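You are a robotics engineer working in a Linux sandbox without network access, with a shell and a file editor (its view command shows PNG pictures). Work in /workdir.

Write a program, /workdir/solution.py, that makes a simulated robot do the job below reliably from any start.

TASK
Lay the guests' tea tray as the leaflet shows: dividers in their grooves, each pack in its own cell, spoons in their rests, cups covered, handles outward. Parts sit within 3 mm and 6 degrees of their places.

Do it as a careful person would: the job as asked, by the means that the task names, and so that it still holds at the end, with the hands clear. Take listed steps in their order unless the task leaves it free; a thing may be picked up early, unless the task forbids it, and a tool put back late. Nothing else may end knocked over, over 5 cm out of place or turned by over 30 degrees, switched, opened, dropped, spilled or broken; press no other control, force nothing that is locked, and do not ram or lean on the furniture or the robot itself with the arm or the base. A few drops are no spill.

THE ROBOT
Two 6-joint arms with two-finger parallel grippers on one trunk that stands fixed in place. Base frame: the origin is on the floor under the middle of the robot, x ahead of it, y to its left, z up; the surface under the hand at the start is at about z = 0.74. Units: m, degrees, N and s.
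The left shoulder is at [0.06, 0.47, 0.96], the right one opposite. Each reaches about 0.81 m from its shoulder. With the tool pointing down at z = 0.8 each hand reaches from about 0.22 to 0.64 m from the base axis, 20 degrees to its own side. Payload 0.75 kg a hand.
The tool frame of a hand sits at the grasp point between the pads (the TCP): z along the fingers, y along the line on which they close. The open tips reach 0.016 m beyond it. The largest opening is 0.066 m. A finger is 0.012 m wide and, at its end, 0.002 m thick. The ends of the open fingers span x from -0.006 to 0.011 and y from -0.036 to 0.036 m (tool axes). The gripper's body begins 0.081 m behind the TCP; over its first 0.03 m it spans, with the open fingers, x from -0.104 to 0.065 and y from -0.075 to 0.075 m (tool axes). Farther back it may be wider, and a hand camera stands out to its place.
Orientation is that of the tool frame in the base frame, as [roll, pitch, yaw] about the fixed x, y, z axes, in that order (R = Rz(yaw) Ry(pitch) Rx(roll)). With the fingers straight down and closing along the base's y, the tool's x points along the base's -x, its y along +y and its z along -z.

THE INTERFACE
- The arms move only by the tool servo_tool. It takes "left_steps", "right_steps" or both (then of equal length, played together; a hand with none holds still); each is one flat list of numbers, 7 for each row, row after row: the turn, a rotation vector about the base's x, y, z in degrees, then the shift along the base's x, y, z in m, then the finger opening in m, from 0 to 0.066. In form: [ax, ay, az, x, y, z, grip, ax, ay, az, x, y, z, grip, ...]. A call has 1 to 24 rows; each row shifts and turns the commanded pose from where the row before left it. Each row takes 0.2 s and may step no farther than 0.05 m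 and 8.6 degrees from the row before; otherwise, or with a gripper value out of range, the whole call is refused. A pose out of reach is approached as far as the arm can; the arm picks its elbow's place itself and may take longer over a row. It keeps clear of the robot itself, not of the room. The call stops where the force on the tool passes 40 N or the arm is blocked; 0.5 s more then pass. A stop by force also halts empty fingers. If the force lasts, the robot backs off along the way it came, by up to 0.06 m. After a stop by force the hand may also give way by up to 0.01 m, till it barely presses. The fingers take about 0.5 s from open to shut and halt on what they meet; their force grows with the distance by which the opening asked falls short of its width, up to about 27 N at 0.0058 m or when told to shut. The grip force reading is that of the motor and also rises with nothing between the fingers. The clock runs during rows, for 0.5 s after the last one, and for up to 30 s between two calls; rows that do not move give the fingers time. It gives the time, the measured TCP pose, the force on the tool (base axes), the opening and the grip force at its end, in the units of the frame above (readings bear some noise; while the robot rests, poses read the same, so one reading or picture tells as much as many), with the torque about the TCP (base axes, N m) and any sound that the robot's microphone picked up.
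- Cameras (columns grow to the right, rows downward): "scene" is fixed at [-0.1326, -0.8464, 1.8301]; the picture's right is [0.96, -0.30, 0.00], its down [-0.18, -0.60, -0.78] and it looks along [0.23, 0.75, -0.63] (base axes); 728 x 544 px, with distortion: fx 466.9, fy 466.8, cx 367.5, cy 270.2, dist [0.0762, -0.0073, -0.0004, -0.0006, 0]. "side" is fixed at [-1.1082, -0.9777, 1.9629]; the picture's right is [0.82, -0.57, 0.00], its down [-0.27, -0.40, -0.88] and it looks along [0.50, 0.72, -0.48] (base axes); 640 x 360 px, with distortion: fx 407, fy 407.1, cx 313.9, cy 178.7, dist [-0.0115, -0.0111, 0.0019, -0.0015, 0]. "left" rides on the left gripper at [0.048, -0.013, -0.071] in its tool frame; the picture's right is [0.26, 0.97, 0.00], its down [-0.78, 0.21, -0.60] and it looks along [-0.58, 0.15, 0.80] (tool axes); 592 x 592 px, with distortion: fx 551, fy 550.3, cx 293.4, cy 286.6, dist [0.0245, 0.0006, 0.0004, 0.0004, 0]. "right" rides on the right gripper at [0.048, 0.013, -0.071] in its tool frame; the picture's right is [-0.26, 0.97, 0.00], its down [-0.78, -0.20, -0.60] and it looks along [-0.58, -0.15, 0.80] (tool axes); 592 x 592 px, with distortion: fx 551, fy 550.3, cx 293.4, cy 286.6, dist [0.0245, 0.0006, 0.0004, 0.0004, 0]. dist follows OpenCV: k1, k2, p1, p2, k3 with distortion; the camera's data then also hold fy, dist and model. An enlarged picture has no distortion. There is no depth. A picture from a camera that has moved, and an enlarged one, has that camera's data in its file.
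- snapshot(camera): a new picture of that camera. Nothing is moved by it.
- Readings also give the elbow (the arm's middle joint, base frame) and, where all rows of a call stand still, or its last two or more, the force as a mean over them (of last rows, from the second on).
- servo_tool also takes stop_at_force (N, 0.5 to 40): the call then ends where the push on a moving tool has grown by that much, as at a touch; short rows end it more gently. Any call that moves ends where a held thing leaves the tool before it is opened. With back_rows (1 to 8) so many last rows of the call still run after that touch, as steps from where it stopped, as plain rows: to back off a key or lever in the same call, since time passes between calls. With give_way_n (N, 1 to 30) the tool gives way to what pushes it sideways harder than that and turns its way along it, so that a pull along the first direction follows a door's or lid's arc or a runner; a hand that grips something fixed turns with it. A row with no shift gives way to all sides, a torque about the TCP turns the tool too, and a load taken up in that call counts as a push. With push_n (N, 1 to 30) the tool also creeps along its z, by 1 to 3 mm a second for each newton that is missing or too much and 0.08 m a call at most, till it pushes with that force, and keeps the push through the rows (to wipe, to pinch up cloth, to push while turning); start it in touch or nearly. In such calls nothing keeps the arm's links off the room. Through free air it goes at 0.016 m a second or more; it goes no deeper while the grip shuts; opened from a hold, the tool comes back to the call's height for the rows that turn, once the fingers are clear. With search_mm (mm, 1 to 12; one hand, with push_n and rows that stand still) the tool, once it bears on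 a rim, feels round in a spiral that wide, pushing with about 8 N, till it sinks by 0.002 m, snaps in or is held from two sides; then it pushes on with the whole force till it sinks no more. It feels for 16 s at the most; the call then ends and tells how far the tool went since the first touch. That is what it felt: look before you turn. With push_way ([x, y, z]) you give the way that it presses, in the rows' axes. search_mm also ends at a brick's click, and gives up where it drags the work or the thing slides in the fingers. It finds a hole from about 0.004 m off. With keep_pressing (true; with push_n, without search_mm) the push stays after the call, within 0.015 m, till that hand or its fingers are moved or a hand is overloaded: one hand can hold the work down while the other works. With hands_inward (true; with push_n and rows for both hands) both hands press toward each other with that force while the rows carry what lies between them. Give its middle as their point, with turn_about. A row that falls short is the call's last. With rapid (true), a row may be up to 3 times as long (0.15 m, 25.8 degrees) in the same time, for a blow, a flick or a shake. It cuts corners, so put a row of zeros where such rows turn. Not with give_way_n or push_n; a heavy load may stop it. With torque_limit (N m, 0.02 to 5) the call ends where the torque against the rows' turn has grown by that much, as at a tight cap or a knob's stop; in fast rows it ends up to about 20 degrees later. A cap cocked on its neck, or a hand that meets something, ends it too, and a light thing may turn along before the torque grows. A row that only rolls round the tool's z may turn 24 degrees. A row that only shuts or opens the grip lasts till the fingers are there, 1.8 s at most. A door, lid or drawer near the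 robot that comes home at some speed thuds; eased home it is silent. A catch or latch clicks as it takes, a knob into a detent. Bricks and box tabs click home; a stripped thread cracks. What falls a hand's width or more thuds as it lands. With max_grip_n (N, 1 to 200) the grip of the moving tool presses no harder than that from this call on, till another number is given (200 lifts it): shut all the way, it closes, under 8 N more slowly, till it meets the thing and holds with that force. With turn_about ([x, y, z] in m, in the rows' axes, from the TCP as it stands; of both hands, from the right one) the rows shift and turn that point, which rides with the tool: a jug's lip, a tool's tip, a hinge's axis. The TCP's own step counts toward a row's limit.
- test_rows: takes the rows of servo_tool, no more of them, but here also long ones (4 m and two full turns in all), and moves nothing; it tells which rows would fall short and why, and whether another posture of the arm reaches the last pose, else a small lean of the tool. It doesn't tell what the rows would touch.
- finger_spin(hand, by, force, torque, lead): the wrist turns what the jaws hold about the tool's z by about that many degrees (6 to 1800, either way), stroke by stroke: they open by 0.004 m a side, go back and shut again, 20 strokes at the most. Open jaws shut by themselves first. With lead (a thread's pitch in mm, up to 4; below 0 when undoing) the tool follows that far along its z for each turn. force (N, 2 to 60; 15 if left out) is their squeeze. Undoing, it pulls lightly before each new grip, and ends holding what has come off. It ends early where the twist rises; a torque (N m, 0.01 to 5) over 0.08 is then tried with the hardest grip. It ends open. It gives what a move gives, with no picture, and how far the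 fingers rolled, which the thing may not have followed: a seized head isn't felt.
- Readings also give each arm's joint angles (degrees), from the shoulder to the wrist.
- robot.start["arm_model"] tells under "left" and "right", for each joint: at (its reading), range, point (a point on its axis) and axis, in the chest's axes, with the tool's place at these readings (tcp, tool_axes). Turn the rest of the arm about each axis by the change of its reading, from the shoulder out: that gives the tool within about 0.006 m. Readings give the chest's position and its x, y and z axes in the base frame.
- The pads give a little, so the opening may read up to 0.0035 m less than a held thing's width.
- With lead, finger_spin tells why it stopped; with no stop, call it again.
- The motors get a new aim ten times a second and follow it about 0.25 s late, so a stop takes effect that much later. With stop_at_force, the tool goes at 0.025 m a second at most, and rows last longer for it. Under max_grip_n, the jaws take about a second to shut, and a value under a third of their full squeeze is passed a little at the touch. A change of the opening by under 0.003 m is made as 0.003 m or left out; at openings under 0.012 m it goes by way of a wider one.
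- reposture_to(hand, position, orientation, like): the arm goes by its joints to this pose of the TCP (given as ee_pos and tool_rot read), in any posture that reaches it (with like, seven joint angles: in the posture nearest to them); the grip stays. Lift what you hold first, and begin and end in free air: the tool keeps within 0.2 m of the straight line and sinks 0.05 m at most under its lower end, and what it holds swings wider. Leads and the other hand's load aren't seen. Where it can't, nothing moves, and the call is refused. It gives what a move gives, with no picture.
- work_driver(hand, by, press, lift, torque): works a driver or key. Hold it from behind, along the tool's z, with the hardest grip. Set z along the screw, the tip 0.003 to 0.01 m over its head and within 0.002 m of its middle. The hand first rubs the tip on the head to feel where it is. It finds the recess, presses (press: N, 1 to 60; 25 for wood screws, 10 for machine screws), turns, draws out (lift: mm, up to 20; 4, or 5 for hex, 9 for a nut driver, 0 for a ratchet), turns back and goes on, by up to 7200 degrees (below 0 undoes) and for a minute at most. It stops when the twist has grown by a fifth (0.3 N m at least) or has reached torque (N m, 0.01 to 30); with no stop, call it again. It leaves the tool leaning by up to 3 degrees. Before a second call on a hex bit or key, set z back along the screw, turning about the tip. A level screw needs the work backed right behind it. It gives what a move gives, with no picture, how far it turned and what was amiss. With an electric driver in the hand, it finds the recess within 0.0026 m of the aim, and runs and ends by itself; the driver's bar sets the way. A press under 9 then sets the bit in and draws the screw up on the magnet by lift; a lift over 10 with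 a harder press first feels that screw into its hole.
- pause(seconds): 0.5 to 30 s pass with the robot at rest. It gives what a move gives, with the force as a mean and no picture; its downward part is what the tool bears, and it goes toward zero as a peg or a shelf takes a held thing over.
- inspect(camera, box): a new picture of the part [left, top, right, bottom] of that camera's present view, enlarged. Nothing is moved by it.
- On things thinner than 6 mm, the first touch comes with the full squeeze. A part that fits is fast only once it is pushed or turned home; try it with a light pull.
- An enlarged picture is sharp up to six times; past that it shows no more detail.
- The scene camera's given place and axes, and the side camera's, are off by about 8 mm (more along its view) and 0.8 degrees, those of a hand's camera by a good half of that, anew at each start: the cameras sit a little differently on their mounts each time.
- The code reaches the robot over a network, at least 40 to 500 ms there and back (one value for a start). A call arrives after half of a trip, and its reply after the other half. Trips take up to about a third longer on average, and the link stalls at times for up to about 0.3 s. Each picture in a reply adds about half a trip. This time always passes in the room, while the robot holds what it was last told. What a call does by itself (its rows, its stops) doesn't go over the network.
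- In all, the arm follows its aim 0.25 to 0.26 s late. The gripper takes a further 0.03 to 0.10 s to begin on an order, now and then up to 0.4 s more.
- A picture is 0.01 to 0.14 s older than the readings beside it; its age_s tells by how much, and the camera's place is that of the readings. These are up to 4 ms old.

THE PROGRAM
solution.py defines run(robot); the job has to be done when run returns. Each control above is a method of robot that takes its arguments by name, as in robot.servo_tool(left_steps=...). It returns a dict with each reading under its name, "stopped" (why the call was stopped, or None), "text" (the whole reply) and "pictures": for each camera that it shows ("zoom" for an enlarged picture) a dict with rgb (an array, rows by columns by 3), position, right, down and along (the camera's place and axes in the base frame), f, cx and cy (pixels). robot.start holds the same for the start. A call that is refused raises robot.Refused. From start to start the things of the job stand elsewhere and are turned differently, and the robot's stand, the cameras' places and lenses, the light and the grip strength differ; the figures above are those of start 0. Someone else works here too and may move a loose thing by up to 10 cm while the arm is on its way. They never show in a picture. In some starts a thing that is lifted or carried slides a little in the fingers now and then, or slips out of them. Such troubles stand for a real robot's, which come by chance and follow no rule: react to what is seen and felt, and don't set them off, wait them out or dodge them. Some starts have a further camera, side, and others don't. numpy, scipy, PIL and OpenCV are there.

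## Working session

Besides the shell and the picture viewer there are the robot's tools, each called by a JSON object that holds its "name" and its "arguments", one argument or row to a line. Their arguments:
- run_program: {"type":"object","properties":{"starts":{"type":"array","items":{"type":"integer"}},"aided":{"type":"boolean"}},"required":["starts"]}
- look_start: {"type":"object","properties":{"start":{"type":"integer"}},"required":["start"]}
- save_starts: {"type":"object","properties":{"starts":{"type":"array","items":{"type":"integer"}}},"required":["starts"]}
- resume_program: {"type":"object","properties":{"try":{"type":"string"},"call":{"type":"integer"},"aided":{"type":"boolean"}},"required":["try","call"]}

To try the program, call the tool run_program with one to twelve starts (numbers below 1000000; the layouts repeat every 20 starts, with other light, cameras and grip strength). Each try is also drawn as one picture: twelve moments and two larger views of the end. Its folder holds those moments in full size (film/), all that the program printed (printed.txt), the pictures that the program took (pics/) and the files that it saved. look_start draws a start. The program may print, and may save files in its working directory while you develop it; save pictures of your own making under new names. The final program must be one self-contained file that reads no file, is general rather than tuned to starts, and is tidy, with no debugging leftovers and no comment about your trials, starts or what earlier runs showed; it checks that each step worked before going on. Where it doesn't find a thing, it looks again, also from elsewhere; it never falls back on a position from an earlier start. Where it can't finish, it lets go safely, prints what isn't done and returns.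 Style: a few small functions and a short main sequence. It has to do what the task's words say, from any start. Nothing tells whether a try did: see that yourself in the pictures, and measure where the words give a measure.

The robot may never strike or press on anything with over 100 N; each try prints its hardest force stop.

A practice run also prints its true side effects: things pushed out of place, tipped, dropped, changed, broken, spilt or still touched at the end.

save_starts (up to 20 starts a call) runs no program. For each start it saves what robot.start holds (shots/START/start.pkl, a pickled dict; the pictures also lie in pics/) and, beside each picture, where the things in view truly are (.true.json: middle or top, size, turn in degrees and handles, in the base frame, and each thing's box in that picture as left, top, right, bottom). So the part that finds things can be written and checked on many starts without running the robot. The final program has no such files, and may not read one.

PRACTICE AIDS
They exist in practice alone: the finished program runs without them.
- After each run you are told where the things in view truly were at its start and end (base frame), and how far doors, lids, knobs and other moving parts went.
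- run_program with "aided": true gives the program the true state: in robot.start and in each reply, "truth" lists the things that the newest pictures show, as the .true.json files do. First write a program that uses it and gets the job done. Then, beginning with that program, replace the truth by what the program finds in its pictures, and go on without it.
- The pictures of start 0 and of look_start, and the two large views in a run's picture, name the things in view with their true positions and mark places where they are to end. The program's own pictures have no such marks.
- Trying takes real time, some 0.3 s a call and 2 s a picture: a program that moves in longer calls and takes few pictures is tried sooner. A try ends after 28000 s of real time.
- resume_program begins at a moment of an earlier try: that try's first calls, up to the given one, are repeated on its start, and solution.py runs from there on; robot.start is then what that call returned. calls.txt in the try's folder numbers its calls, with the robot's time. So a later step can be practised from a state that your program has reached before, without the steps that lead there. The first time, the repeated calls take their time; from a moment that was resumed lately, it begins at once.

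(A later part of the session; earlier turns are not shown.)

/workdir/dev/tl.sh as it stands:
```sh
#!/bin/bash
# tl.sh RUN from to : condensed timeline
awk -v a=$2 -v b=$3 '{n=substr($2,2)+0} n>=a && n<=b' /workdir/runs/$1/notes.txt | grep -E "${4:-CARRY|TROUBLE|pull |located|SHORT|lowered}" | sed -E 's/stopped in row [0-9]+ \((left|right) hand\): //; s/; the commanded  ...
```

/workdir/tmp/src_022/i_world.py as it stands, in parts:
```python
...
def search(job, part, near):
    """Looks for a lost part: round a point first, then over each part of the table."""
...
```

{"name": "run_program", "arguments": {
  "starts": [40,43,45,47,69,72,42,44,48,34],
  "aided": true
}}

```text
start 40: the program ran to its end; ended at 1356 s after 937 calls; force stops 0; side effects: none; picture: runs/033_start40/film.png
truly, at the start (base frame, m): tea tray middle [0.417, 0.083, 0.765], turned 92.0 degrees; divider middle [0.479, 0.482, 0.772], turned -93.0 degrees; divider middle [0.476, 0.407, 0.772], turned -93.0 degrees; divider middle [0.473, 0.332, 0.772], turned -93.0 degrees; green tea pack middle [0.58, 0.37, 0.781], turned -93.0 degrees; breakfast tea pack middle [0.585, 0.498, 0.781], turned -93.0 degrees; coffee pack middle [0.577, 0.306, 0.781], turned -93.0 degrees; sugar pack middle [0.582, 0.434, 0.781], turned -93.0 degrees; tea cup middle [0.596, -0.143, 0.782], turned -169.0 degrees; cup cover middle [0.454, -0.312, 0.762], turned -30.0 degrees; milk portion middle [0.364, 0.504, 0.762], turned 95.0 degrees; coffee spoon middle [0.371, -0.163, 0.761], turned -88.0 degrees; tea cup middle [0.608, -0.309, 0.78], turned -131.0 degrees; cup cover middle [0.339, -0.356, 0.762], turned -2.0 degrees; milk portion middle [0.418, 0.504, 0.762], turned -87.0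 degrees; coffee spoon middle [0.373, -0.218, 0.761], turned -88.0 degrees
truly, at the end (base frame, m): tea tray middle [0.417, 0.083, 0.765], turned 92.0 degrees; divider middle [0.344, 0.005, 0.784], turned 92.0 degrees; divider middle [0.343, 0.042, 0.784], turned -88.0 degrees; divider middle [0.345, -0.033, 0.784], turned -88.0 degrees; green tea pack middle [0.347, -0.053, 0.793], turned -88.0 degrees; breakfast tea pack middle [0.345, -0.015, 0.793], turned 93.0 degrees; coffee pack middle [0.343, 0.024, 0.793], turned -89.0 degrees; sugar pack middle [0.343, 0.06, 0.793], turned 92.0 degrees; tea cup middle [0.46, -0.034, 0.783], turned -89.0 degrees; cup cover middle [0.451, 0.194, 0.824], turned 17.0 degrees; milk portion middle [0.433, 0.085, 0.764], turned 37.0 degrees; coffee spoon middle [0.465, 0.034, 0.773], turned 92.0 degrees; tea cup middle [0.452, 0.204, 0.783], turned 94.0 degrees; cup cover middle [0.458, -0.023, 0.824], turned 59.0 degrees; milk portion middle [0.495, 0.084, 0.764], turned -145.0 degrees; coffee spoon middle [0.461, 0.134, 0.773], turned 93.0 degrees
cpu 177 s, 248 MB

start 43: the program ran to its end; ended at 1228 s after 783 calls; force stops 0; side effects: none; picture: runs/033_start43/film.png
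truly, at the start (base frame, m): tea tray middle [0.488, 0.031, 0.765], turned 178.0 degrees; divider middle [0.458, 0.488, 0.772], turned -92.0 degrees; divider middle [0.455, 0.413, 0.772], turned -92.0 degrees; divider middle [0.452, 0.338, 0.772], turned -92.0 degrees; green tea pack middle [0.559, 0.378, 0.781], turned -92.0 degrees; breakfast tea pack middle [0.563, 0.506, 0.781], turned -92.0 degrees; coffee pack middle [0.572, 0.311, 0.781], turned 42.0 degrees; sugar pack middle [0.6, 0.44, 0.781], turned 36.0 degrees; tea cup middle [0.596, -0.164, 0.781], turned 28.0 degrees; cup cover middle [0.455, -0.305, 0.762], turned -90.0 degrees; milk portion middle [0.433, 0.262, 0.756], turned 173.0 degrees; coffee spoon middle [0.366, -0.145, 0.761], turned -90.0 degrees; tea cup middle [0.566, -0.302, 0.781], turned 49.0 degrees; cup cover middle [0.364, -0.286, 0.762], turned -24.0 degrees; milk portion middle [0.316, 0.36, 0.762], turned -59.0 degrees; coffee spoon middle [0.366, -0.2, 0.761], turned -90.0 degrees
truly, at the end (base frame, m): tea tray middle [0.429, 0.103, 0.765], turned 178.0 degrees; divider middle [0.502, 0.025, 0.784], turned -2.0 degrees; divider middle [0.465, 0.025, 0.784], turned -2.0 degrees; divider middle [0.54, 0.023, 0.784], turned 178.0 degrees; green tea pack middle [0.559, 0.024, 0.793], turned 178.0 degrees; breakfast tea pack middle [0.522, 0.023, 0.793], turned 178.0 degrees; coffee pack middle [0.484, 0.025, 0.793], turned -2.0 degrees; sugar pack middle [0.446, 0.027, 0.793], turned -2.0 degrees; tea cup middle [0.31, 0.148, 0.783], turned 176.0 degrees; cup cover middle [0.54, 0.139, 0.824], turned -47.0 degrees; milk portion middle [0.433, 0.18, 0.764], turned 123.0 degrees; coffee spoon middle [0.382, 0.15, 0.773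], turned 179.0 degrees; tea cup middle [0.55, 0.139, 0.783], turned -3.0 degrees; cup cover middle [0.323, 0.148, 0.824], turned -161.0 degrees; milk portion middle [0.43, 0.121, 0.764], turned -33.0 degrees; coffee spoon middle [0.481, 0.147, 0.773], turned 178.0 degrees
cpu 159 s, 251 MB

start 45: the program ran to its end; ended at 1081 s after 703 calls; force stops 0; side effects: none; picture: runs/033_start45/film.png
truly, at the start (base frame, m): tea tray middle [0.52, 0.106, 0.765], turned -10.0 degrees; divider middle [0.513, 0.479, 0.772], turned -93.0 degrees; divider middle [0.51, 0.405, 0.772], turned -93.0 degrees; divider middle [0.506, 0.33, 0.772], turned -93.0 degrees; green tea pack middle [0.613, 0.368, 0.781], turned -93.0 degrees; breakfast tea pack middle [0.619, 0.496, 0.781], turned -93.0 degrees; coffee pack middle [0.61, 0.304, 0.781], turned -93.0 degrees; sugar pack middle [0.616, 0.432, 0.781], turned -93.0 degrees; tea cup middle [0.647, -0.115, 0.78], turned -52.0 degrees; cup cover middle [0.481, -0.297, 0.762], turned -13.0 degrees; milk portion middle [0.33, 0.443, 0.756], turned 128.0 degrees; coffee spoon middle [0.427, -0.142, 0.761], turned -93.0 degrees; tea cup middle [0.612, -0.352, 0.781], turned -62.0 degrees; cup cover middle [0.378, -0.355, 0.761], turned 76.0 degrees; milk portion middle [0.364, 0.359, 0.762], turned -152.0 degrees; coffee spoon middle [0.424, -0.197, 0.761], turned -93.0 degrees
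truly, at the end (base frame, m): tea tray middle [0.42, 0.057, 0.764], turned -9.0 degrees; divider middle [0.357, 0.144, 0.782], turned 171.0 degrees; divider middle [0.32, 0.15, 0.782], turned -9.0 degrees; divider middle [0.394, 0.138, 0.783], turned -9.0 degrees; green tea pack middle [0.3, 0.153, 0.791], turned -8.0 degrees; breakfast tea pack middle [0.338, 0.147, 0.791], turned 171.0 degrees; coffee pack middle [0.376, 0.141, 0.792], turned -9.0 degrees; sugar pack middle [0.413, 0.134, 0.792], turned -9.0 degrees; tea cup middle [0.296, 0.036, 0.781], turned 169.0 degrees; cup cover middle [0.308, 0.035, 0.823], turned 23.0 degrees; milk portion middle [0.418, 0.038, 0.763], turned 24.0 degrees; coffee spoon middle [0.463, 0.006, 0.773], turned -10.0 degrees; tea cup middle [0.532, -0.001, 0.783], turned -8.0 degrees; cup cover middle [0.518, 0.0, 0.824], turned -126.0 degrees; milk portion middle [0.407, -0.019, 0.763], turned -161.0 degrees; coffee spoon middle [0.364, 0.02, 0.772], turned -10.0 degrees
cpu 134 s, 251 MB

start 47: the program ran to its end; ended at 1450 s after 869 calls; force stops 0; side effects: none; picture: runs/033_start47/film.png
truly, at the start (base frame, m): tea tray middle [0.466, -0.016, 0.765], turned -176.0 degrees; divider middle [0.495, 0.387, 0.772], turned -92.0 degrees; divider middle [0.492, 0.312, 0.772], turned -92.0 degrees; divider middle [0.49, 0.237, 0.772], turned -92.0 degrees; green tea pack middle [0.596, 0.276, 0.781], turned -92.0 degrees; breakfast tea pack middle [0.594, 0.407, 0.781], turned 173.0 degrees; coffee pack middle [0.593, 0.201, 0.781], turned -137.0 degrees; sugar pack middle [0.599, 0.34, 0.781], turned -92.0 degrees; tea cup middle [0.616, -0.279, 0.781], turned 42.0 degrees; cup cover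 middle [0.485, -0.42, 0.762], turned -90.0 degrees; milk portion middle [0.404, 0.397, 0.762], turned -177.0 degrees; coffee spoon middle [0.394, -0.26, 0.761], turned -90.0 degrees; tea cup middle [0.585, -0.421, 0.781], turned -103.0 degrees; cup cover middle [0.354, -0.462, 0.762], turned -137.0 degrees; milk portion middle [0.377, 0.206, 0.762], turned 100.0 degrees; coffee spoon middle [0.394, -0.315, 0.761], turned -90.0 degrees
truly, at the end (base frame, m): tea tray middle [0.415, 0.038, 0.765], turned -178.0 degrees; divider middle [0.532, -0.033, 0.784], turned 2.0 degrees; divider middle [0.494, -0.035, 0.784], turned 2.0 degrees; divider middle [0.456, -0.036, 0.784], turned -178.0 degrees; green tea pack middle [0.552, -0.032, 0.793], turned -178.0 degrees; breakfast tea pack middle [0.514, -0.033, 0.793], turned 2.0 degrees; coffee pack middle [0.477, -0.036, 0.793], turned -178.0 degrees; sugar pack middle [0.436, -0.036, 0.793], turned 2.0 degrees; tea cup middle [0.295, 0.074, 0.783], turned -175.0 degrees; cup cover middle [0.521, 0.081, 0.824], turned -146.0 degrees; milk portion middle [0.414, 0.115, 0.764], turned -130.0 degrees; coffee spoon middle [0.364, 0.083, 0.773], turned -178.0 degrees; tea cup middle [0.534, 0.082, 0.783], turned 4.0 degrees; cup cover middle [0.305, 0.074, 0.824], turned -121.0 degrees; milk portion middle [0.415, 0.055, 0.764], turned 146.0 degrees; coffee spoon middle [0.464, 0.087, 0.773], turned -178.0 degrees
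cpu 147 s, 250 MB

start 69: the program ran to its end; ended at 1164 s after 790 calls; force stops 0; side effects: none; picture: runs/033_start69/film.png
truly, at the start (base frame, m): tea tray middle [0.521, 0.043, 0.765], turned 176.0 degrees; divider middle [0.509, 0.43, 0.772], turned -90.0 degrees; divider middle [0.509, 0.355, 0.772], turned -90.0 degrees; divider middle [0.509, 0.28, 0.772], turned -90.0 degrees; green tea pack middle [0.638, 0.324, 0.781], turned 75.0 degrees; breakfast tea pack middle [0.632, 0.464, 0.781], turned -55.0 degrees; coffee pack middle [0.642, 0.236, 0.781], turned 115.0 degrees; sugar pack middle [0.614, 0.387, 0.781], turned -90.0 degrees; tea cup middle [0.625, -0.223, 0.781], turned -85.0 degrees; cup cover middle [0.556, -0.411, 0.762], turned -50.0 degrees; milk portion middle [0.408, 0.469, 0.762], turned -15.0 degrees; coffee spoon middle [0.439, -0.22, 0.761], turned -85.0 degrees; tea cup middle [0.67, -0.327, 0.781], turned 33.0 degrees; cup cover middle [0.38, -0.356, 0.762], turned 1.0 degrees; milk portion middle [0.401, 0.353, 0.762], turned 134.0 degrees; coffee spoon middle [0.444, -0.275, 0.761], turned -85.0 degrees
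truly, at the end (base frame, m): tea tray middle [0.447, 0.091, 0.765], turned 177.0 degrees; divider middle [0.557, 0.008, 0.784], turned 177.0 degrees; divider middle [0.519, 0.011, 0.784], turned 177.0 degrees; divider middle [0.481, 0.013, 0.784], turned -3.0 degrees; green tea pack middle [0.577, 0.006, 0.793], turned -3.0 degrees; breakfast tea pack middle [0.537, 0.01, 0.793], turned -3.0 degrees; coffee pack middle [0.501, 0.011, 0.793], turned 177.0 degrees; sugar pack middle [0.463, 0.013, 0.793], turned -3.0 degrees; tea cup middle [0.569, 0.125, 0.783], turned -4.0 degrees; cup cover middle [0.558, 0.124, 0.824], turned 6.0 degrees; milk portion middle [0.452, 0.168, 0.764], turned 12.0 degrees; coffee spoon middle [0.401, 0.138, 0.773], turned 177.0 degrees; tea cup middle [0.331, 0.136, 0.783], turned 179.0 degrees; cup cover middle [0.344, 0.135, 0.824], turned 117.0 degrees; milk portion middle [0.449, 0.108, 0.764], turned 146.0 degrees; coffee spoon middle [0.501, 0.133, 0.773], turned 177.0 degrees
cpu 141 s, 251 MB

start 72: the program ran to its end; ended at 1604 s after 874 calls; force stops 0; side effects: none; picture: runs/033_start72/film.png
truly, at the start (base frame, m): tea tray middle [0.488, 0.13, 0.765], turned -92.0 degrees; divider middle [0.415, 0.536, 0.772], turned -87.0 degrees; divider middle [0.419, 0.461, 0.772], turned -87.0 degrees; divider middle [0.422, 0.387, 0.772], turned -87.0 degrees; green tea pack middle [0.525, 0.434, 0.781], turned -87.0 degrees; breakfast tea pack middle [0.608, 0.595, 0.756], turned -68.0 degrees; coffee pack middle [0.563, 0.374, 0.781], turned 170.0 degrees; sugar pack middle [0.522, 0.498, 0.781], turned -87.0 degrees; tea cup middle [0.572, -0.206, 0.78], turned 103.0 degrees; cup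 cover middle [0.436, -0.245, 0.762], turned 10.0 degrees; milk portion middle [0.349, 0.552, 0.762], turned -70.0 degrees; coffee spoon middle [0.341, -0.113, 0.761], turned -93.0 degrees; tea cup middle [0.557, -0.299, 0.781], turned -5.0 degrees; cup cover middle [0.296, -0.303, 0.762], turned -6.0 degrees; milk portion middle [0.286, 0.425, 0.762], turned 27.0 degrees; coffee spoon middle [0.339, -0.168, 0.761], turned -93.0 degrees
truly, at the end (base frame, m): tea tray middle [0.37, 0.106, 0.765], turned -89.0 degrees; divider middle [0.444, 0.222, 0.784], turned 91.0 degrees; divider middle [0.444, 0.184, 0.784], turned -89.0 degrees; divider middle [0.446, 0.145, 0.784], turned -89.0 degrees; green tea pack middle [0.444, 0.24, 0.793], turned -89.0 degrees; breakfast tea pack middle [0.445, 0.203, 0.793], turned -89.0 degrees; coffee pack middle [0.446, 0.163, 0.793], turned 91.0 degrees; sugar pack middle [0.445, 0.126, 0.793], turned -89.0 degrees; tea cup middle [0.331, -0.015, 0.783], turned -90.0 degrees; cup cover middle [0.328, 0.213, 0.824], turned 146.0 degrees; milk portion middle [0.353, 0.105, 0.764], turned -175.0 degrees; coffee spoon middle [0.324, 0.156, 0.773], turned -89.0 degrees; tea cup middle [0.328, 0.225, 0.783], turned 92.0 degrees; cup cover middle [0.33, -0.005, 0.824], turned 25.0 degrees; milk portion middle [0.292, 0.105, 0.764], turned -77.0 degrees; coffee spoon middle [0.326, 0.057, 0.773], turned -89.0 degrees
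Not done: cup
cpu 449 s, 259 MB

start 42: the program ran to its end; ended at 1252 s after 777 calls; force stops 0; side effects: none; picture: runs/033_start42/film.png
truly, at the start (base frame, m): tea tray middle [0.47, 0.125, 0.765], turned -97.0 degrees; divider middle [0.459, 0.53, 0.772], turned -90.0 degrees; divider middle [0.459, 0.455, 0.772], turned -90.0 degrees; divider middle [0.459, 0.38, 0.772], turned -90.0 degrees; green tea pack middle [0.564, 0.423, 0.781], turned -90.0 degrees; breakfast tea pack middle [0.564, 0.551, 0.781], turned -90.0 degrees; coffee pack middle [0.594, 0.367, 0.781], turned -59.0 degrees; sugar pack middle [0.564, 0.487, 0.781], turned -90.0 degrees; tea cup middle [0.569, -0.124, 0.781], turned -90.0 degrees; cup cover middle [0.508, -0.265, 0.762], turned -94.0 degrees; milk portion middle [0.318, 0.393, 0.762], turned -128.0 degrees; coffee spoon middle [0.384, -0.105, 0.761], turned -90.0 degrees; tea cup middle [0.615, -0.307, 0.781], turned 163.0 degrees; cup cover middle [0.328, -0.274, 0.762], turned -76.0 degrees; milk portion middle [0.338, 0.605, 0.756], turned 178.0 degrees; coffee spoon middle [0.384, -0.16, 0.761], turned -90.0 degrees
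truly, at the end (base frame, m): tea tray middle [0.429, 0.118, 0.765], turned -95.0 degrees; divider middle [0.511, 0.187, 0.784], turned 85.0 degrees; divider middle [0.514, 0.226, 0.784], turned -95.0 degrees; divider middle [0.507, 0.15, 0.784], turned -95.0 degrees; green tea pack middle [0.515, 0.245, 0.793], turned -96.0 degrees; breakfast tea pack middle [0.512, 0.208, 0.793], turned 85.0 degrees; coffee pack middle [0.51, 0.168, 0.793], turned -95.0 degrees; sugar pack middle [0.506, 0.131, 0.793], turned 86.0 degrees; tea cup middle [0.38, 0.002, 0.783], turned -92.0 degrees; cup cover middle [0.399, 0.228, 0.824], turned -38.0 degrees; milk portion middle [0.412, 0.119, 0.764], turned 153.0 degrees; coffee spoon middle [0.387, 0.171, 0.773], turned -96.0 degrees; tea cup middle [0.4, 0.24, 0.783], turned 83.0 degrees; cup cover middle [0.381, 0.015, 0.824], turned -49.0 degrees; milk portion middle [0.351, 0.123, 0.764], turned 170.0 degrees; coffee spoon middle [0.377, 0.072, 0.773], turned -95.0 degrees
cpu 157 s, 250 MB

start 44: the program ran to its end; ended at 1208 s after 696 calls; force stops 0; side effects: none; picture: runs/033_start44/film.png
truly, at the start (base frame, m): tea tray middle [0.58, 0.136, 0.765], turned -86.0 degrees; divider middle [0.508, 0.536, 0.772], turned -90.0 degrees; divider middle [0.508, 0.461, 0.772], turned -90.0 degrees; divider middle [0.508, 0.386, 0.772], turned -90.0 degrees; green tea pack middle [0.669, 0.433, 0.779], turned -48.0 degrees; breakfast tea pack middle [0.675, 0.577, 0.778], turned 129.0 degrees; coffee pack middle [0.613, 0.365, 0.781], turned -90.0 degrees; sugar pack middle [0.613, 0.493, 0.781], turned -90.0 degrees; tea cup middle [0.639, -0.15, 0.781], turned -141.0 degrees; cup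 cover middle [0.522, -0.288, 0.762], turned -89.0 degrees; milk portion middle [0.572, 0.425, 0.762], turned -106.0 degrees; coffee spoon middle [0.406, -0.126, 0.761], turned -84.0 degrees; tea cup middle [0.621, -0.302, 0.781], turned 69.0 degrees; cup cover middle [0.377, -0.299, 0.762], turned 173.0 degrees; milk portion middle [0.38, 0.577, 0.762], turned -44.0 degrees; coffee spoon middle [0.412, -0.181, 0.761], turned -84.0 degrees
truly, at the end (base frame, m): tea tray middle [0.433, 0.095, 0.765], turned -81.0 degrees; divider middle [0.503, 0.143, 0.784], turned 99.0 degrees; divider middle [0.497, 0.182, 0.784], turned -81.0 degrees; green tea pack middle [0.488, 0.237, 0.793], turned -81.0 degrees; breakfast tea pack middle [0.493, 0.2, 0.793], turned -81.0 degrees; coffee pack middle [0.499, 0.162, 0.793], turned -82.0 degrees; sugar pack middle [0.505, 0.124, 0.793], turned 99.0 degrees; tea cup middle [0.411, -0.03, 0.783], turned -80.0 degrees; cup cover middle [0.378, 0.197, 0.824], turned -128.0 degrees; milk portion middle [0.356, 0.082, 0.764], turned 153.0 degrees; coffee spoon middle [0.38, 0.137, 0.773], turned -81.0 degrees; tea cup middle [0.376, 0.206, 0.783], turned 98.0 degrees; cup cover middle [0.41, -0.017, 0.824], turned -150.0 degrees; milk portion middle [0.415, 0.094, 0.764], turned -137.0 degrees; coffee spoon middle [0.396, 0.038, 0.773], turned -82.0 degrees; sealed water bottle middle [0.517, -0.004, 0.821], turned -77.0 degrees
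cpu 127 s, 248 MB

start 48: the program ran to its end; ended at 1244 s after 645 calls; force stops 0; side effects: none; picture: runs/033_start48/film.png
truly, at the start (base frame, m): tea tray middle [0.513, 0.022, 0.765], turned -90.0 degrees; divider middle [0.458, 0.435, 0.772], turned -92.0 degrees; divider middle [0.456, 0.36, 0.772], turned -92.0 degrees; divider middle [0.453, 0.285, 0.772], turned -92.0 degrees; green tea pack middle [0.602, 0.31, 0.781], turned -146.0 degrees; breakfast tea pack middle [0.577, 0.46, 0.781], turned 3.0 degrees; coffee pack middle [0.582, 0.237, 0.781], turned 3.0 degrees; sugar pack middle [0.581, 0.39, 0.781], turned -100.0 degrees; tea cup middle [0.554, -0.23, 0.781], turned -94.0 degrees; cup cover middle [0.422, -0.418, 0.761], turned 95.0 degrees; milk portion middle [0.394, 0.374, 0.762], turned 86.0 degrees; coffee spoon middle [0.371, -0.199, 0.761], turned -94.0 degrees; tea cup middle [0.558, -0.411, 0.781], turned -159.0 degrees; cup cover middle [0.317, -0.412, 0.761], turned 117.0 degrees; milk portion middle [0.523, 0.386, 0.762], turned 176.0 degrees; coffee spoon middle [0.368, -0.254, 0.761], turned -94.0 degrees
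truly, at the end (base frame, m): tea tray middle [0.392, 0.018, 0.765], turned -86.0 degrees; divider middle [0.46, 0.138, 0.784], turned -86.0 degrees; divider middle [0.462, 0.099, 0.784], turned -86.0 degrees; divider middle [0.465, 0.062, 0.784], turned -86.0 degrees; green tea pack middle [0.458, 0.156, 0.793], turned 94.0 degrees; breakfast tea pack middle [0.461, 0.118, 0.793], turned -86.0 degrees; coffee pack middle [0.463, 0.08, 0.793], turned -86.0 degrees; sugar pack middle [0.466, 0.042, 0.793], turned -87.0 degrees; tea cup middle [0.361, -0.103, 0.783], turned -85.0 degrees; cup cover middle [0.344, 0.121, 0.824], turned -111.0 degrees; milk portion middle [0.315, 0.012, 0.764], turned -15.0 degrees; coffee spoon middle [0.344, 0.065, 0.773], turned -87.0 degrees; tea cup middle [0.343, 0.134, 0.783], turned 95.0 degrees; cup cover middle [0.359, -0.092, 0.824], turned 136.0 degrees; milk portion middle [0.375, 0.017, 0.764], turned 107.0 degrees; coffee spoon middle [0.35, -0.035, 0.773], turned -87.0 degrees
cpu 130 s, 250 MB

start 34: the program ran to its end; ended at 1182 s after 679 calls; force stops 0; side effects: none; picture: runs/033_start34/film.png
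truly, at the start (base frame, m): tea tray middle [0.526, 0.089, 0.765], turned -94.0 degrees; divider middle [0.459, 0.48, 0.772], turned -90.0 degrees; divider middle [0.459, 0.405, 0.772], turned -90.0 degrees; divider middle [0.459, 0.33, 0.772], turned -90.0 degrees; green tea pack middle [0.564, 0.373, 0.781], turned -90.0 degrees; breakfast tea pack middle [0.588, 0.524, 0.781], turned 143.0 degrees; coffee pack middle [0.564, 0.309, 0.781], turned -90.0 degrees; sugar pack middle [0.596, 0.428, 0.781], turned 86.0 degrees; tea cup middle [0.572, -0.171, 0.781], turned -177.0 degrees; cup cover middle [0.449, -0.362, 0.762], turned -140.0 degrees; milk portion middle [0.326, 0.454, 0.762], turned -68.0 degrees; coffee spoon middle [0.359, -0.176, 0.761], turned -86.0 degrees; tea cup middle [0.581, -0.351, 0.781], turned -53.0 degrees; cup cover middle [0.301, -0.358, 0.762], turned 87.0 degrees; milk portion middle [0.389, 0.364, 0.762], turned 167.0 degrees; coffee spoon middle [0.363, -0.231, 0.761], turned -86.0 degrees
truly, at the end (base frame, m): tea tray middle [0.405, 0.056, 0.765], turned -88.0 degrees; divider middle [0.478, 0.172, 0.784], turned -88.0 degrees; divider middle [0.478, 0.134, 0.784], turned -89.0 degrees; divider middle [0.479, 0.096, 0.784], turned -88.0 degrees; green tea pack middle [0.477, 0.19, 0.793], turned -88.0 degrees; breakfast tea pack middle [0.477, 0.154, 0.793], turned 92.0 degrees; coffee pack middle [0.479, 0.116, 0.793], turned -89.0 degrees; sugar pack middle [0.481, 0.077, 0.793], turned 91.0 degrees; tea cup middle [0.368, -0.066, 0.783], turned -89.0 degrees; cup cover middle [0.367, -0.055, 0.824], turned -94.0 degrees; milk portion middle [0.326, 0.055, 0.764], turned 169.0 degrees; coffee spoon middle [0.358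, 0.105, 0.773], turned -88.0 degrees; tea cup middle [0.361, 0.174, 0.783], turned 93.0 degrees; cup cover middle [0.361, 0.164, 0.824], turned -141.0 degrees; milk portion middle [0.387, 0.055, 0.764], turned 93.0 degrees; coffee spoon middle [0.361, 0.006, 0.773], turned -88.0 degrees
cpu 146 s, 252 MB
```

```bash
cd /workdir; python3 dev/sum.py 033; for s in 40 43 45 47 69 72 42 44 48 34; do echo == $s; dev/tl.sh 033_start$s 0 2000 'TROUBLE|pull|SHORT|faces|inf|CRASH' 130; done; python3 dev/sl.py 033
```

```text
033_start34 1182s 680c carries 18 slips 2 trouble 2 reviews 10 short 0  bottle:unseen worst 2.5 | cpu 146 s, 252 MB;
033_start40 1356s 938c carries 20 slips 0 trouble 0 reviews 8 short 0  bottle:unseen cover:[ 0.6  2.7 -0. ] y0 t0 cover:[ 1.7  2.1 -0. ] y0 t0 worst 2.4 | cpu 177 s, 248 MB;
033_start42 1252s 778c carries 19 slips 0 trouble 0 reviews 8 short 0  bottle:unseen worst 2.3 | cpu 157 s, 250 MB;
033_start43 1228s 784c carries 21 slips 0 trouble 0 reviews 8 short 0  bottle:unseen worst 1.7 | cpu 159 s, 251 MB;
033_start44 1207s 697c carries 18 slips 0 trouble 0 reviews 8 short 0  worst 2.1 | cpu 127 s, 248 MB;
033_start45 1081s 704c carries 19 slips 0 trouble 0 reviews 8 short 0  bottle:unseen worst 2.5 | cpu 134 s, 251 MB;
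033_start47 1450s 870c carries 20 slips 0 trouble 0 reviews 8 short 0  bottle:unseen worst 2.4 | cpu 147 s, 250 MB;
033_start48 1243s 646c carries 17 slips 0 trouble 0 reviews 8 short 0  bottle:unseen worst 2.0 | cpu 130 s, 250 MB;
033_start69 1164s 791c carries 22 slips 0 trouble 0 reviews 8 short 0  bottle:unseen cover:[-2.8  1.5 -0. ] y0 t0 worst 2.4 | cpu 141 s, 251 MB;
033_start72 1603s 875c carries 20 slips 0 trouble 1 reviews 22 short 0  bottle:unseen cover:[ 2.3 -1.9 -0. ] y0 t0 worst 1.9 | Not done: cup;cpu 449 s, 259 MB;
== 40
== 43
#41 pull [-60. 75. 0.] left [ 104.18 -117. 35.6 ] 10.00
#50 pulled [-0.62 3.21 -0. ] [ 6.1 -6.7 -5.5]
== 45
#42 pull [-90. -45. 0.] left [-145.5 -117. 36.5] 0.00
#54 pulled [-33.49 -14.49 -0. ] [4.1 8.9 0.7]
#55 pulled [10.98 8.94 0. ] [0.7 7.3 0.5]
#56 pulled [10.63 4.44 0. ] [ 4.3 -8.7 0. ]
== 47
#42 pull [-75. 60. 0.] left [ 124.18 -117. 35.6 ] 10.00
#49 pulled [-2.86 7.94 -0. ] [ 5.3 -9.2 -0.8]
#50 pulled [-0.87 0.71 -0. ] [ 4.8 -9.4 -0.5]
== 69
#41 pull [-75. 45. 0.] left [167. -84.18 35.6 ] 10.00
#51 pulled [-7.07 0.88 -0. ] [ 6.1 -5.7 -1.1]
#52 pulled [-0.17 -1.31 -0. ] [ 6.3 -5. -5.7]
== 72
#41 pull [-120. -30. 0.] left [ 34.5 -117. 36.5] 0.00
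#54 pulled [-31.13 -13.42 -0. ] [11.5 0.5 2. ]
#55 pulled [-4.52 0.95 -0. ] [ 4.1 10.3 5.2]
#244 TROUBLE ('breakfast tea',) it is not where it was
== 42
#41 pull [-45. -15. 0.] left [ 55.82 -117. 35.6 ] 10.00
#47 pulled [-24.92 -13. -0. ] [ 9.9 -2.8 -3.3]
#48 pulled [-7.15 -3.44 -0. ] [6.2 9.1 6.1]
#49 pulled [-5.34 -0.93 -0. ] [ 2.7 13.4 10.6]
== 44
#41 pull [-150. -45. 0.] left [ 24.5 -117. 36.5] 0.00
#51 pulled [-31.25 -19.3 -0. ] [10.4 -0.8 -0.3]
#52 pulled [-12.48 -2.19 -0. ] [ 6.4 12. 4.6]
#53 pulled [-6.11 2.58 -0. ] [ 3. 11.4 5.5]
== 48
#41 pull [-135. -15. 0.] left [ 14.5 -117. 36.5] 0.00
#50 pulled [-39.29 -16.48 -0. ] [11.6 -4.1 -2.8]
#51 pulled [-18.91 -3.53 -0. ] [ 6.2 13.1 11. ]
#52 pulled [-15.67 0.35 -0. ] [ 5.4 13.3 7.6]
== 34
#42 pull [-135. -45. 0.] left [ 45.82 -117. 35.6 ] 10.00
#51 pulled [-44.45 -22.7 -0. ] [13.7 -2.3 -1.9]
#52 pulled [-23.41 -0.56 -0. ] [ 6.9 14.2 9.5]
#53 pulled [-17.98 2.32 -0. ] [ 6.1 12.5 6.2]
#504 TROUBLE in put the held thing left the tool 8.40 [374.79 159.54 824.63]
#506 TROUBLE ('cup',) the held thing left the tool
#592 TROUBLE in put the held thing left the tool 0.00 [ 340.42 -222.51 826.89]
#594 TROUBLE ('cover',) the held thing left the tool
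033_start34 504 cup carry 13 dt 12 way 0.54/0.56 z 85 -> [0.358 0.174 0.043] d 0.02 0 found ['521  0.62 ']
033_start34 592 cover carry 16 dt 3 way 0.14/0.53 z 87 -> [ 0.326 -0.263  0.032] d 0.04 29 found ['609  0.56 ']
```

```bash
cd /workdir && dev/tl.sh 033_start72 560 900 'TROUBLE|CARRY|REVIEW|confirm cup|off cup|located|fallen|fixture 0' 130 | head -70
```

```text
#570 confirm cup 0.71 87 mm[-1.0 0.8 0.4] deg[-0.1 -0.4 -0.1]
#570 CARRY cup left 0.62 [ 0.34 -0. ] 0.00 [0.33 0.21] 0.00 lean [0. 0.] 60 
#574 confirm cup 0.75 63 mm[-0.9 2.1 0.4] deg[-0.3 0.0 -0.1]
#577 confirm cup 0.67 116 mm[-0.1 0.6 -0.1] deg[0.4 0.0 0.3]
#601 confirm cup 0.74 69 mm[-0.1 0.9 0.2] deg[-0.3 0.3 0.9]
#601 off cup [0. 0. 0.] 0.00
#601 CARRY cup right 6.13 [ 0.57 -0.22] 14.81 [ 0.46 -0.17] 0.00 lean [12.02 16. ] 60 
#605 confirm cup 0.68 103 mm[-0.8 0.4 -0.6] deg[0.0 -0.0 0.2]
#611 confirm cup 0.66 109 mm[0.3 0.3 0.2] deg[0.0 -0.0 0.2]
#621 confirm cup 0.62 108 mm[-0.4 0.1 0.6] deg[-0.1 0.2 -0.4]
#621 CARRY cup right 0.83 [ 0.46 -0.17] 0.00 [ 0.34 -0. ] 0.00 lean [0. 0.] 60 
#623 confirm cup 0.72 59 mm[-0.1 0.2 0.9] deg[0.1 0.1 -0.0]
#625 confirm cup 0.68 78 mm[0.0 0.1 -0.3] deg[0.1 -0.1 -0.0]
#645 confirm cup 0.68 60 mm[1.0 -1.0 0.5] deg[0.0 0.6 0.0]
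#645 off cup [-0. 0. 0.] 0.00
#645 REVIEW [0.37 0.11]
#655 fixture 0 [(0.61), (0.61)] mm[-0.2 -0.0 -0.1] deg[0.0 0.0 0.0]
#655 confirm cup 0.70 355 mm[0.7 0.3 -0.3] deg[-0.2 0.1 0.2]
#655 confirm cup 0.60 385 mm[0.5 -1.1 -0.5] deg[0.0 0.8 -0.4]
#655 off cup [ 0.74 0.28 -0.33] 0.30
#655 off cup [ 0.5 -1.07 -0.47] 0.93
#655 CARRY cover right 5.85 [ 0.44 -0.25] 0.30 [0.33 0.21] 0.00 lean [48.09 48. ] 16 
#677 CARRY cover right 0.71 [ 0.3 -0.31] 0.34 [ 0.34 -0. ] 0.00 lean [0.34 0. ] 16 
#701 REVIEW [0.37 0.11]
#712 fixture 0 [(0.55), (0.55)] mm[0.8 -0.5 0.1] deg[-0.0 -0.0 -0.0]
#712 confirm cup 0.34 283 mm[0.6 0.2 3.2] deg[1.0 0.1 -0.2]
#712 confirm cup 0.26 174 mm[2.1 -0.9 2.6] deg[0.1 0.2 0.6]
#712 fallen cup 0.06 [339. 124. 800.] 102 0.07 [337. 74. 775.] 34 0.06 [361. 81. 835.] 154
#712 REVIEW [0.37 0.06]
#724 fixture 0 [(0.54), (0.54)] mm[-0.5 -0.6 0.1] deg[0.0 0.0 0.0]
#724 fallen cup 0.05 [368. 40. 753.] 69 0.03 [372. 40. 784.] 90 0.05 [395. 61. 811.] 105
#724 REVIEW [ 0.37 -0.17]
#739 fallen cup 0.06 [373. 12. 780.] 84 0.02 [406. -69. 798.] 95 0.05 [370. -0. 786.] 67
#739 REVIEW [0.58 0.06]
#753 fixture 0 [(0.6), (0.6)] mm[0.5 1.0 0.1] deg[0.0 -0.0 -0.0]
#753 fallen cup 0.15 [681. -2. 800.] 12 0.13 [691. -26. 843.] 154 0.17 [725. -38. 850.] 141
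#753 REVIEW [0.37 0.29]
#765 fixture 0 [(0.61), (0.36)] mm[-0.2 0.4 0.1] deg[-0.0 0.0 0.0]
#765 confirm cup 0.49 312 mm[-0.2 0.2 -0.5] deg[0.4 -0.5 0.5]
#765 fallen cup 0.00 [430. 398. 744.] 55 0.00 [420. 406. 746.] 135 0.00 [418. 398. 744.] 54
#765 REVIEW [ 0.58 -0.17]
#779 fallen cup 0.17 [679. -62. 799.] 125 0.15 [638. -52. 846.] 105 0.14 [689. -54. 793.] 125
#779 REVIEW [0.58 0.29]
#793 fixture 0 [(0.62), (0.62)] mm[0.2 -0.8 0.0] deg[-0.0 -0.0 0.0]
#793 fallen cup 0.12 [685. 191. 774.] 33 0.11 [674. 198. 833.] 168 0.13 [694. 189. 817.] 122
#793 REVIEW [ 0.37 -0.39]
#808 fallen cup 0.09 [ 460. -570. 760.] 84 0.15 [ 276. -571. 759.] 84 0.11 [ 476. -504. 765.] 96
#808 REVIEW [ 0.58 -0.39]
#821 fallen cup 0.22 [ 535. -565. 813.] 112 0.14 [ 633. -419. 823.] 68 0.22 [ 499. -565. 813.] 112
#821 REVIEW [0.37 0.52]
#835 fallen cup 0.06 [360. 629. 761.] 122 0.05 [356. 635. 688.] 13 0.05 [365. 674. 768.] 115
#835 REVIEW [0.58 0.52]
#847 fallen cup 0.02 [526. 623. 749.] 64 0.02 [501. 604. 725.] 42 0.01 [524. 640. 744.] 96
#847 off cup [1.05 0.68 2.45] 1.36
#847 REVIEW [0.37 0.11]
#855 fixture 0 [(0.66), (0.66)] mm[-0.2 0.4 0.0] deg[0.0 -0.0 -0.1]
#855 confirm cup 0.53 181 mm[-0.8 -0.1 0.1] deg[-1.1 0.9 -0.0]
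#855 fallen cup 0.07 [369. 72. 832.] 162 0.05 [347. 50. 766.] 24 0.11 [459. 51. 768.] 38
#855 off cup [0.22 0.52 2.59] 0.78
#855 REVIEW [0.37 0.11]
#863 fixture 0 [(0.59), (0.59)] mm[0.4 0.0 0.1] deg[-0.0 -0.0 0.2]
#863 confirm cup 0.33 222 mm[0.8 -0.3 0.2] deg[-0.7 -1.0 0.2]
#863 fallen cup 0.06 [334. 77. 788.] 64 0.04 [369. 46. 777.] 76 0.04 [452. 36. 829.] 158
#863 off cup [1.05 0.24 2.75] 1.02
#863 REVIEW [0.37 0.11]
#871 fixture 0 [(0.6), (0.6)] mm[-0.6 -0.1 0.2] deg[-0.0 0.0 0.0]
#871 confirm cup 0.34 355 mm[-0.5 0.1 1.2] deg[0.2 -0.6 -1.2]
#871 fallen cup 0.05 [434. 54. 800.] 91 0.02 [448. 46. 785.] 114 0.07 [367. 64. 841.] 169
#871 off cup [0.52 0.32 3.96] 1.15
```

```bash
cd /workdir && cat > dev/st.py <<'E'
import re,glob,sys,numpy as np,collections
S=collections.defaultdict(list);O=collections.defaultdict(list)
for f in sum([glob.glob(f'/workdir/runs/{r}_start*/notes.txt') for r in sys.argv[1:]],[]):
    rev=False;step=''
    for l in open(f):
        if 'REVIEW' in l: rev=True
        if 'CARRY' in l: rev=False;step=l.split('CARRY')[1].split()[0]
        m=re.search(r'#(\d+) +confirm (.*?) ([\d.]+) (\d+) mm',l)
        if m: S[m[2].split()[-1] if m[2] not in('coffee','sugar') else 'tea',rev].append((float(m[3]),int(m[4]),f[14:25],m[1],step))
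        m=re.search(r'#(\d+) +off (.*?) \[(.*?)\] ([\d.]+)',l)
        if m: x=np.array(m[3].split(),float);O[m[2].split()[-1] if m[2] not in('coffee','sugar') else 'tea'].append((np.hypot(*x[:2]),abs(x[2]),float(m[4]),f[14:25],m[1]))
for k,v in sorted(S.items()): print(k,len(v),[x for x in sorted(v) if x[1]>30][:5])
for k,v in O.items():
    print(k,len(v),*[[('%.1f'%x[i],x[3][4:],x[4]) for x in sorted(v,key=lambda x:-x[i])[:3]] for i in range(3)],sep='\n   ')
E
python3 dev/st.py 033
```

```text
('bottle', False) 33 [(0.51, 125, '033_start40', '423', 'bottle'), (0.51, 139, '033_start40', '425', 'bottle'), (0.51, 140, '033_start42', '338', 'bottle'), (0.52, 125, '033_start42', '335', 'bottle'), (0.52, 156, '033_start44', '340', 'bottle')]
('bottle', True) 56 [(0.52, 894, '033_start72', '724', 'cover'), (0.53, 892, '033_start72', '753', 'cover'), (0.54, 463, '033_start72', '863', 'cover'), (0.55, 307, '033_start72', '655', 'cup'), (0.55, 316, '033_start44', '377', 'bottle')]
('cover', False) 74 [(0.37, 111, '033_start48', '612', 'cover'), (0.38, 101, '033_start43', '721', 'cover'), (0.39, 101, '033_start40', '897', 'cover'), (0.4, 101, '033_start48', '581', 'cover'), (0.41, 112, '033_start48', '632', 'cover')]
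('cover', True) 29 [(0.47, 441, '033_start45', '700', 'cover'), (0.51, 749, '033_start72', '724', 'cover'), (0.54, 367, '033_start72', '712', 'cover'), (0.56, 458, '033_start72', '863', 'cover'), (0.56, 469, '033_start72', '712', 'cover')]
('cup', False) 98 [(0.53, 113, '033_start44', '585', 'cup'), (0.55, 103, '033_start34', '498', 'cup'), (0.59, 99, '033_start42', '585', 'cup'), (0.62, 74, '033_start40', '768', 'cup'), (0.62, 108, '033_start72', '621', 'cup')]
('cup', True) 44 [(0.26, 174, '033_start72', '712', 'cover'), (0.33, 222, '033_start72', '863', 'cover'), (0.34, 283, '033_start72', '712', 'cover'), (0.34, 355, '033_start72', '871', 'cover'), (0.39, 163, '033_start47', '866', 'cover')]
('divider', False) 93 [(0.51, 60, '033_start45', '133', 'divider'), (0.51, 76, '033_start45', '160', 'divider'), (0.52, 60, '033_start40', '165', 'divider'), (0.52, 60, '033_start42', '106', 'divider'), (0.54, 60, '033_start72', '133', 'divider')]
('divider', True) 235 [(0.35, 53, '033_start72', '863', 'cover'), (0.37, 63, '033_start72', '346', 'green'), (0.37, 106, '033_start45', '364', 'bottle'), (0.38, 71, '033_start40', '835', 'cup'), (0.4, 55, '033_start40', '736', 'spoon')]
('milk', False) 63 [(0.47, 100, '033_start45', '410', 'milk'), (0.56, 83, '033_start43', '437', 'milk'), (0.57, 92, '033_start45', '401', 'milk'), (0.61, 93, '033_start42', '403', 'milk'), (0.61, 100, '033_start45', '399', 'milk')]
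('milk', True) 92 [(0.61, 248, '033_start72', '863', 'cover'), (0.62, 250, '033_start72', '863', 'cover'), (0.64, 234, '033_start72', '712', 'cover'), (0.67, 249, '033_start43', '469', 'milk'), (0.67, 254, '033_start72', '712', 'cover')]
('spoon', False) 81 [(0.47, 82, '033_start69', '481', 'spoon'), (0.5, 54, '033_start47', '671', 'spoon'), (0.5, 62, '033_start69', '570', 'spoon'), (0.5, 67, '033_start69', '542', 'spoon'), (0.51, 68, '033_start43', '536', 'spoon')]
('spoon', True) 72 [(0.52, 497, '033_start72', '863', 'cover'), (0.55, 516, '033_start72', '863', 'cover'), (0.56, 453, '033_start45', '630', 'cup'), (0.56, 458, '033_start72', '712', 'cover'), (0.57, 755, '033_start72', '724', 'cover')]
('tea', False) 136 [(0.11, 41, '033_start72', '243', 'breakfast'), (0.5, 66, '033_start45', '296', 'green'), (0.53, 59, '033_start40', '344', 'breakfast'), (0.53, 62, '033_start45', '269', 'breakfast'), (0.53, 63, '033_start45', '237', 'coffee')]
('tea', True) 273 [(0.46, 31, '033_start48', '579', 'cup'), (0.52, 85, '033_start40', '736', 'spoon'), (0.52, 127, '033_start44', '377', 'bottle'), (0.55, 231, '033_start72', '863', 'cover'), (0.55, 351, '033_start72', '753', 'cover')]
divider
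   252
   [('3.7', 'start72', '871'), ('3.0', 'start44', '526'), ('2.6', 'start42', '680')]
   [('4.3', 'start45', '630'), ('3.6', 'start45', '630'), ('3.2', 'start45', '364')]
   [('2.5', 'start44', '693'), ('2.1', 'start72', '546'), ('2.0', 'start72', '855')]
tea
   296
   [('3.7', 'start43', '598'), ('3.6', 'start34', '492'), ('2.9', 'start40', '736')]
   [('3.0', 'start45', '364'), ('3.0', 'start45', '447'), ('2.7', 'start45', '306')]
   [('1.8', 'start45', '364'), ('1.8', 'start34', '492'), ('1.7', 'start44', '693')]
bottle
   64
   [('2.4', 'start45', '700'), ('2.3', 'start72', '847'), ('2.2', 'start48', '579')]
   [('2.3', 'start45', '447'), ('1.9', 'start42', '373'), ('1.3', 'start43', '469')]
   [('0.7', 'start45', '700'), ('0.6', 'start72', '655'), ('0.5', 'start40', '671')]
milk
   108
   [('2.7', 'start43', '469'), ('2.4', 'start40', '934'), ('2.2', 'start45', '447')]
   [('2.0', 'start72', '871'), ('1.8', 'start72', '871'), ('1.7', 'start45', '447')]
   [('1.0', 'start44', '611'), ('1.0', 'start72', '847'), ('1.0', 'start44', '693')]
spoon
   90
   [('2.7', 'start42', '680'), ('2.7', 'start42', '579'), ('2.6', 'start42', '774')]
   [('2.4', 'start45', '700'), ('1.8', 'start45', '630'), ('1.7', 'start45', '700')]
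   [('4.6', 'start40', '671'), ('4.6', 'start40', '671'), ('1.8', 'start42', '680')]
cup
   63
   [('2.5', 'start43', '780'), ('2.1', 'start44', '693'), ('1.9', 'start47', '806')]
   [('4.0', 'start72', '871'), ('2.8', 'start72', '863'), ('2.6', 'start72', '855')]
   [('10.7', 'start34', '521'), ('2.4', 'start42', '680'), ('2.3', 'start45', '700')]
cover
   46
   [('3.5', 'start72', '855'), ('3.1', 'start72', '871'), ('3.1', 'start72', '847')]
   [('2.1', 'start43', '780'), ('1.7', 'start45', '700'), ('1.5', 'start72', '871')]
   [('1.1', 'start45', '700'), ('0.7', 'start45', '700'), ('0.6', 'start72', '847')]
```

```bash
cd /workdir && cat dev/sum.py; dev/tl.sh 033_start40 600 740 'TROUBLE|CARRY|REVIEW|confirm spoon|off spoon|lowered|watched' 130 | head -40
```

```text
"""sum.py RUN [-v]: one line per start of a dev run, judged on the last truth"""
import sys,glob,pickle,re,numpy as np
def load(d):
    out=[]
    with open(d+'/log.pkl','rb') as f:
        while True:
            try: c=pickle.load(f)
            except Exception: return out
            if c[0]!='keep': out.append(c)
GOAL=[('divider',x,76,44,0) for x in(-114,-76,-38)]+[(n,x,76,53,0) for n,x in(('green',-133),('breakfast',-95),('coffee pack',-57),('sugar',-19))]+[('bottle',110,68,81,None),('milk',0,-18,24,None),('milk',0,-78,24,None),('spoon',-50,-45.5,33,0),('spoon',50,-45.5,33,0),('tea cup',-119.2,-40,43,180),('tea cup',119.2,-40,43,0),('cover',-108,-40,84,None),('cover',108,-40,84,None)]
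for d in sorted(glob.glob(f'/workdir/runs/{sys.argv[1]}_start*'),key=lambda d:int(d.split('start')[1])):
    C=load(d);notes=open(d+'/notes.txt').read();tr=C[-1][2].get('truth',[]);line=''
    tray=[t for c in C for t in c[2].get('truth',[]) if t['name']=='tea tray']
    if tray:
        t=tray[-1];a=np.radians(t['yaw']);R=np.array([[np.cos(a),np.sin(a),0],[-np.sin(a),np.cos(a),0],[0,0,1]]);o=np.r_[t['centre'][:2],.74];worst=0
        for n,x,y,z,yaw in GOAL:
            c=[(R@(np.array(u['centre'])-o)*1e3-(x,y,z),u) for k in [k for k in C if 'truth' in k[2]][-6:] for u in k[2]['truth'] if n in u['name']]
            if not c: line+=f' {n}:unseen';continue
            e,u=min(c,key=lambda c:np.linalg.norm(c[0]));dy=0 if yaw is None else (u['yaw']-t['yaw']-yaw+90)%180-90
            ti=u.get('tilt',0);ti=min(ti,180-ti) if n=='divider' else ti
            if '-v' in sys.argv or np.linalg.norm(e)>2.6 or abs(dy)>4.5 or ti>4: line+=f' {n}:{e.round(1)} y{dy:.0f} t{ti}'
            else: worst=max(worst,np.linalg.norm(e))
        line+=f' worst {worst:.1f}'
    T=[c[2]['time_s'] for c in C if 'time_s' in c[2]][-1]
    print(d.split('/')[-1],f'{T:.0f}s {len(C)}c carries {notes.count("CARRY")} slips {sum("left the tool" in str(c[2].get("stopped")) for c in C)} trouble {len(re.findall("TROUBLE (?!in put)",notes))} reviews {notes.count("REVIEW")} short {notes.count("SHORT")}',line,'|',open(d+'/printed.txt').read().replace('\n',';') if glob.glob(d+'/printed.txt') else '')
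#603 lowered to 2.18 try 1 mm[-1.1 -1.0 2.2] deg[-0.3 0.3 -0.1]
#607 watched 0.67 1 mm[0.6 0.3 -0.6] deg[-4.2 0.4 0.3]
#607 lowered spoon 0 mm[-0.7 -1.7 1.5] deg[-4.5 0.7 0.2]
#613 watched 0.67 1 mm[-0.5 -0.2 -0.0] deg[-0.2 -0.1 -0.6]
#613 lowered spoon 1 mm[-0.6 0.2 1.6] deg[-4.9 0.6 0.0]
#616 confirm spoon 0.58 60 mm[-1.0 -0.0 -0.0] deg[-0.1 -0.3 -0.3]
#616 off spoon [-0. 0. 0.] 0.00
#616 CARRY spoon right 3.68 [ 0.38 -0.16] 0.79 [0.47 0.03] 12.00 lean [16.51 19.91] 9 
#620 confirm spoon 0.70 80 mm[-1.2 -0.1 -0.2] deg[0.3 -0.3 -0.0]
#622 confirm spoon 0.74 91 mm[0.4 1.3 -1.1] deg[-0.8 -0.4 -0.2]
#632 watched 0.72 9 mm[-0.1 2.3 5.5] deg[-7.0 -2.3 -1.3]
#644 lowered to 0.29 try 1 mm[-0.5 1.9 0.4] deg[0.5 0.3 0.2]
#648 watched 0.68 1 mm[-0.0 -0.4 -0.2] deg[-0.5 0.1 0.4]
#648 lowered spoon 0 mm[-0.5 1.6 0.3] deg[-0.1 0.3 0.7]
#658 watched 0.65 1 mm[0.2 0.3 0.1] deg[0.1 0.2 -0.2]
#658 lowered spoon 1 mm[-0.4 -0.4 0.3] deg[-0.2 0.5 0.1]
#661 confirm spoon 0.54 83 mm[-1.8 -0.6 -0.1] deg[-0.1 0.3 0.5]
#661 off spoon [-0. 0. 0.] 0.00
#661 REVIEW [0.42 0.08]
#671 confirm spoon 0.67 509 mm[-1.8 -0.5 -1.2] deg[-0.1 0.5 0.2]
#671 confirm spoon 0.64 514 mm[-1.3 0.1 0.6] deg[-4.3 -0.9 -1.5]
#671 off spoon [-1.78 -0.46 -1.16] 0.29
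#671 off spoon [-1.28 0.1 0.59] 4.61
#671 off spoon [-1.28 0.1 0.59] 4.61
#671 CARRY spoon left 1.20 [0.47 0.13] 4.44 [0.47 0.13] 0.00 lean [4.44 0. ] 9 
#673 confirm spoon 0.69 69 mm[-0.0 0.0 -0.2] deg[-0.1 -0.4 0.3]
#676 confirm spoon 0.53 75 mm[-0.3 -0.6 0.6] deg[-0.3 0.1 0.1]
#689 watched 0.67 9 mm[-0.7 0.7 9.3] deg[6.5 1.1 0.6]
#693 lowered to 0.43 try 1 mm[-0.8 -0.1 0.4] deg[-0.0 0.2 -0.0]
#697 watched 0.72 1 mm[0.9 -0.5 -0.6] deg[-0.1 -0.1 0.3]
#697 lowered spoon 0 mm[-0.3 -1.4 -0.3] deg[-0.3 0.3 0.2]
#707 watched 0.73 1 mm[-0.3 0.0 -0.1] deg[1.2 -0.1 1.7]
#707 lowered spoon 1 mm[0.1 2.4 -0.2] deg[1.1 0.2 2.0]
#717 watched 0.70 1 mm[0.2 -0.3 -0.3] deg[-0.2 0.6 -0.1]
#717 lowered spoon 2 mm[0.3 -1.2 0.7] deg[0.6 0.9 2.2]
#726 confirm spoon 0.62 71 mm[-0.9 -0.2 -0.0] deg[0.0 -0.4 0.2]
#726 off spoon [0. 0. 0.] 0.00
#726 REVIEW [0.42 0.08]
#736 confirm spoon 0.65 510 mm[0.9 0.2 1.6] deg[-0.3 -0.3 0.1]
#736 confirm spoon 0.63 482 mm[-0.7 -1.2 0.2] deg[-0.2 -0.9 0.6]
```

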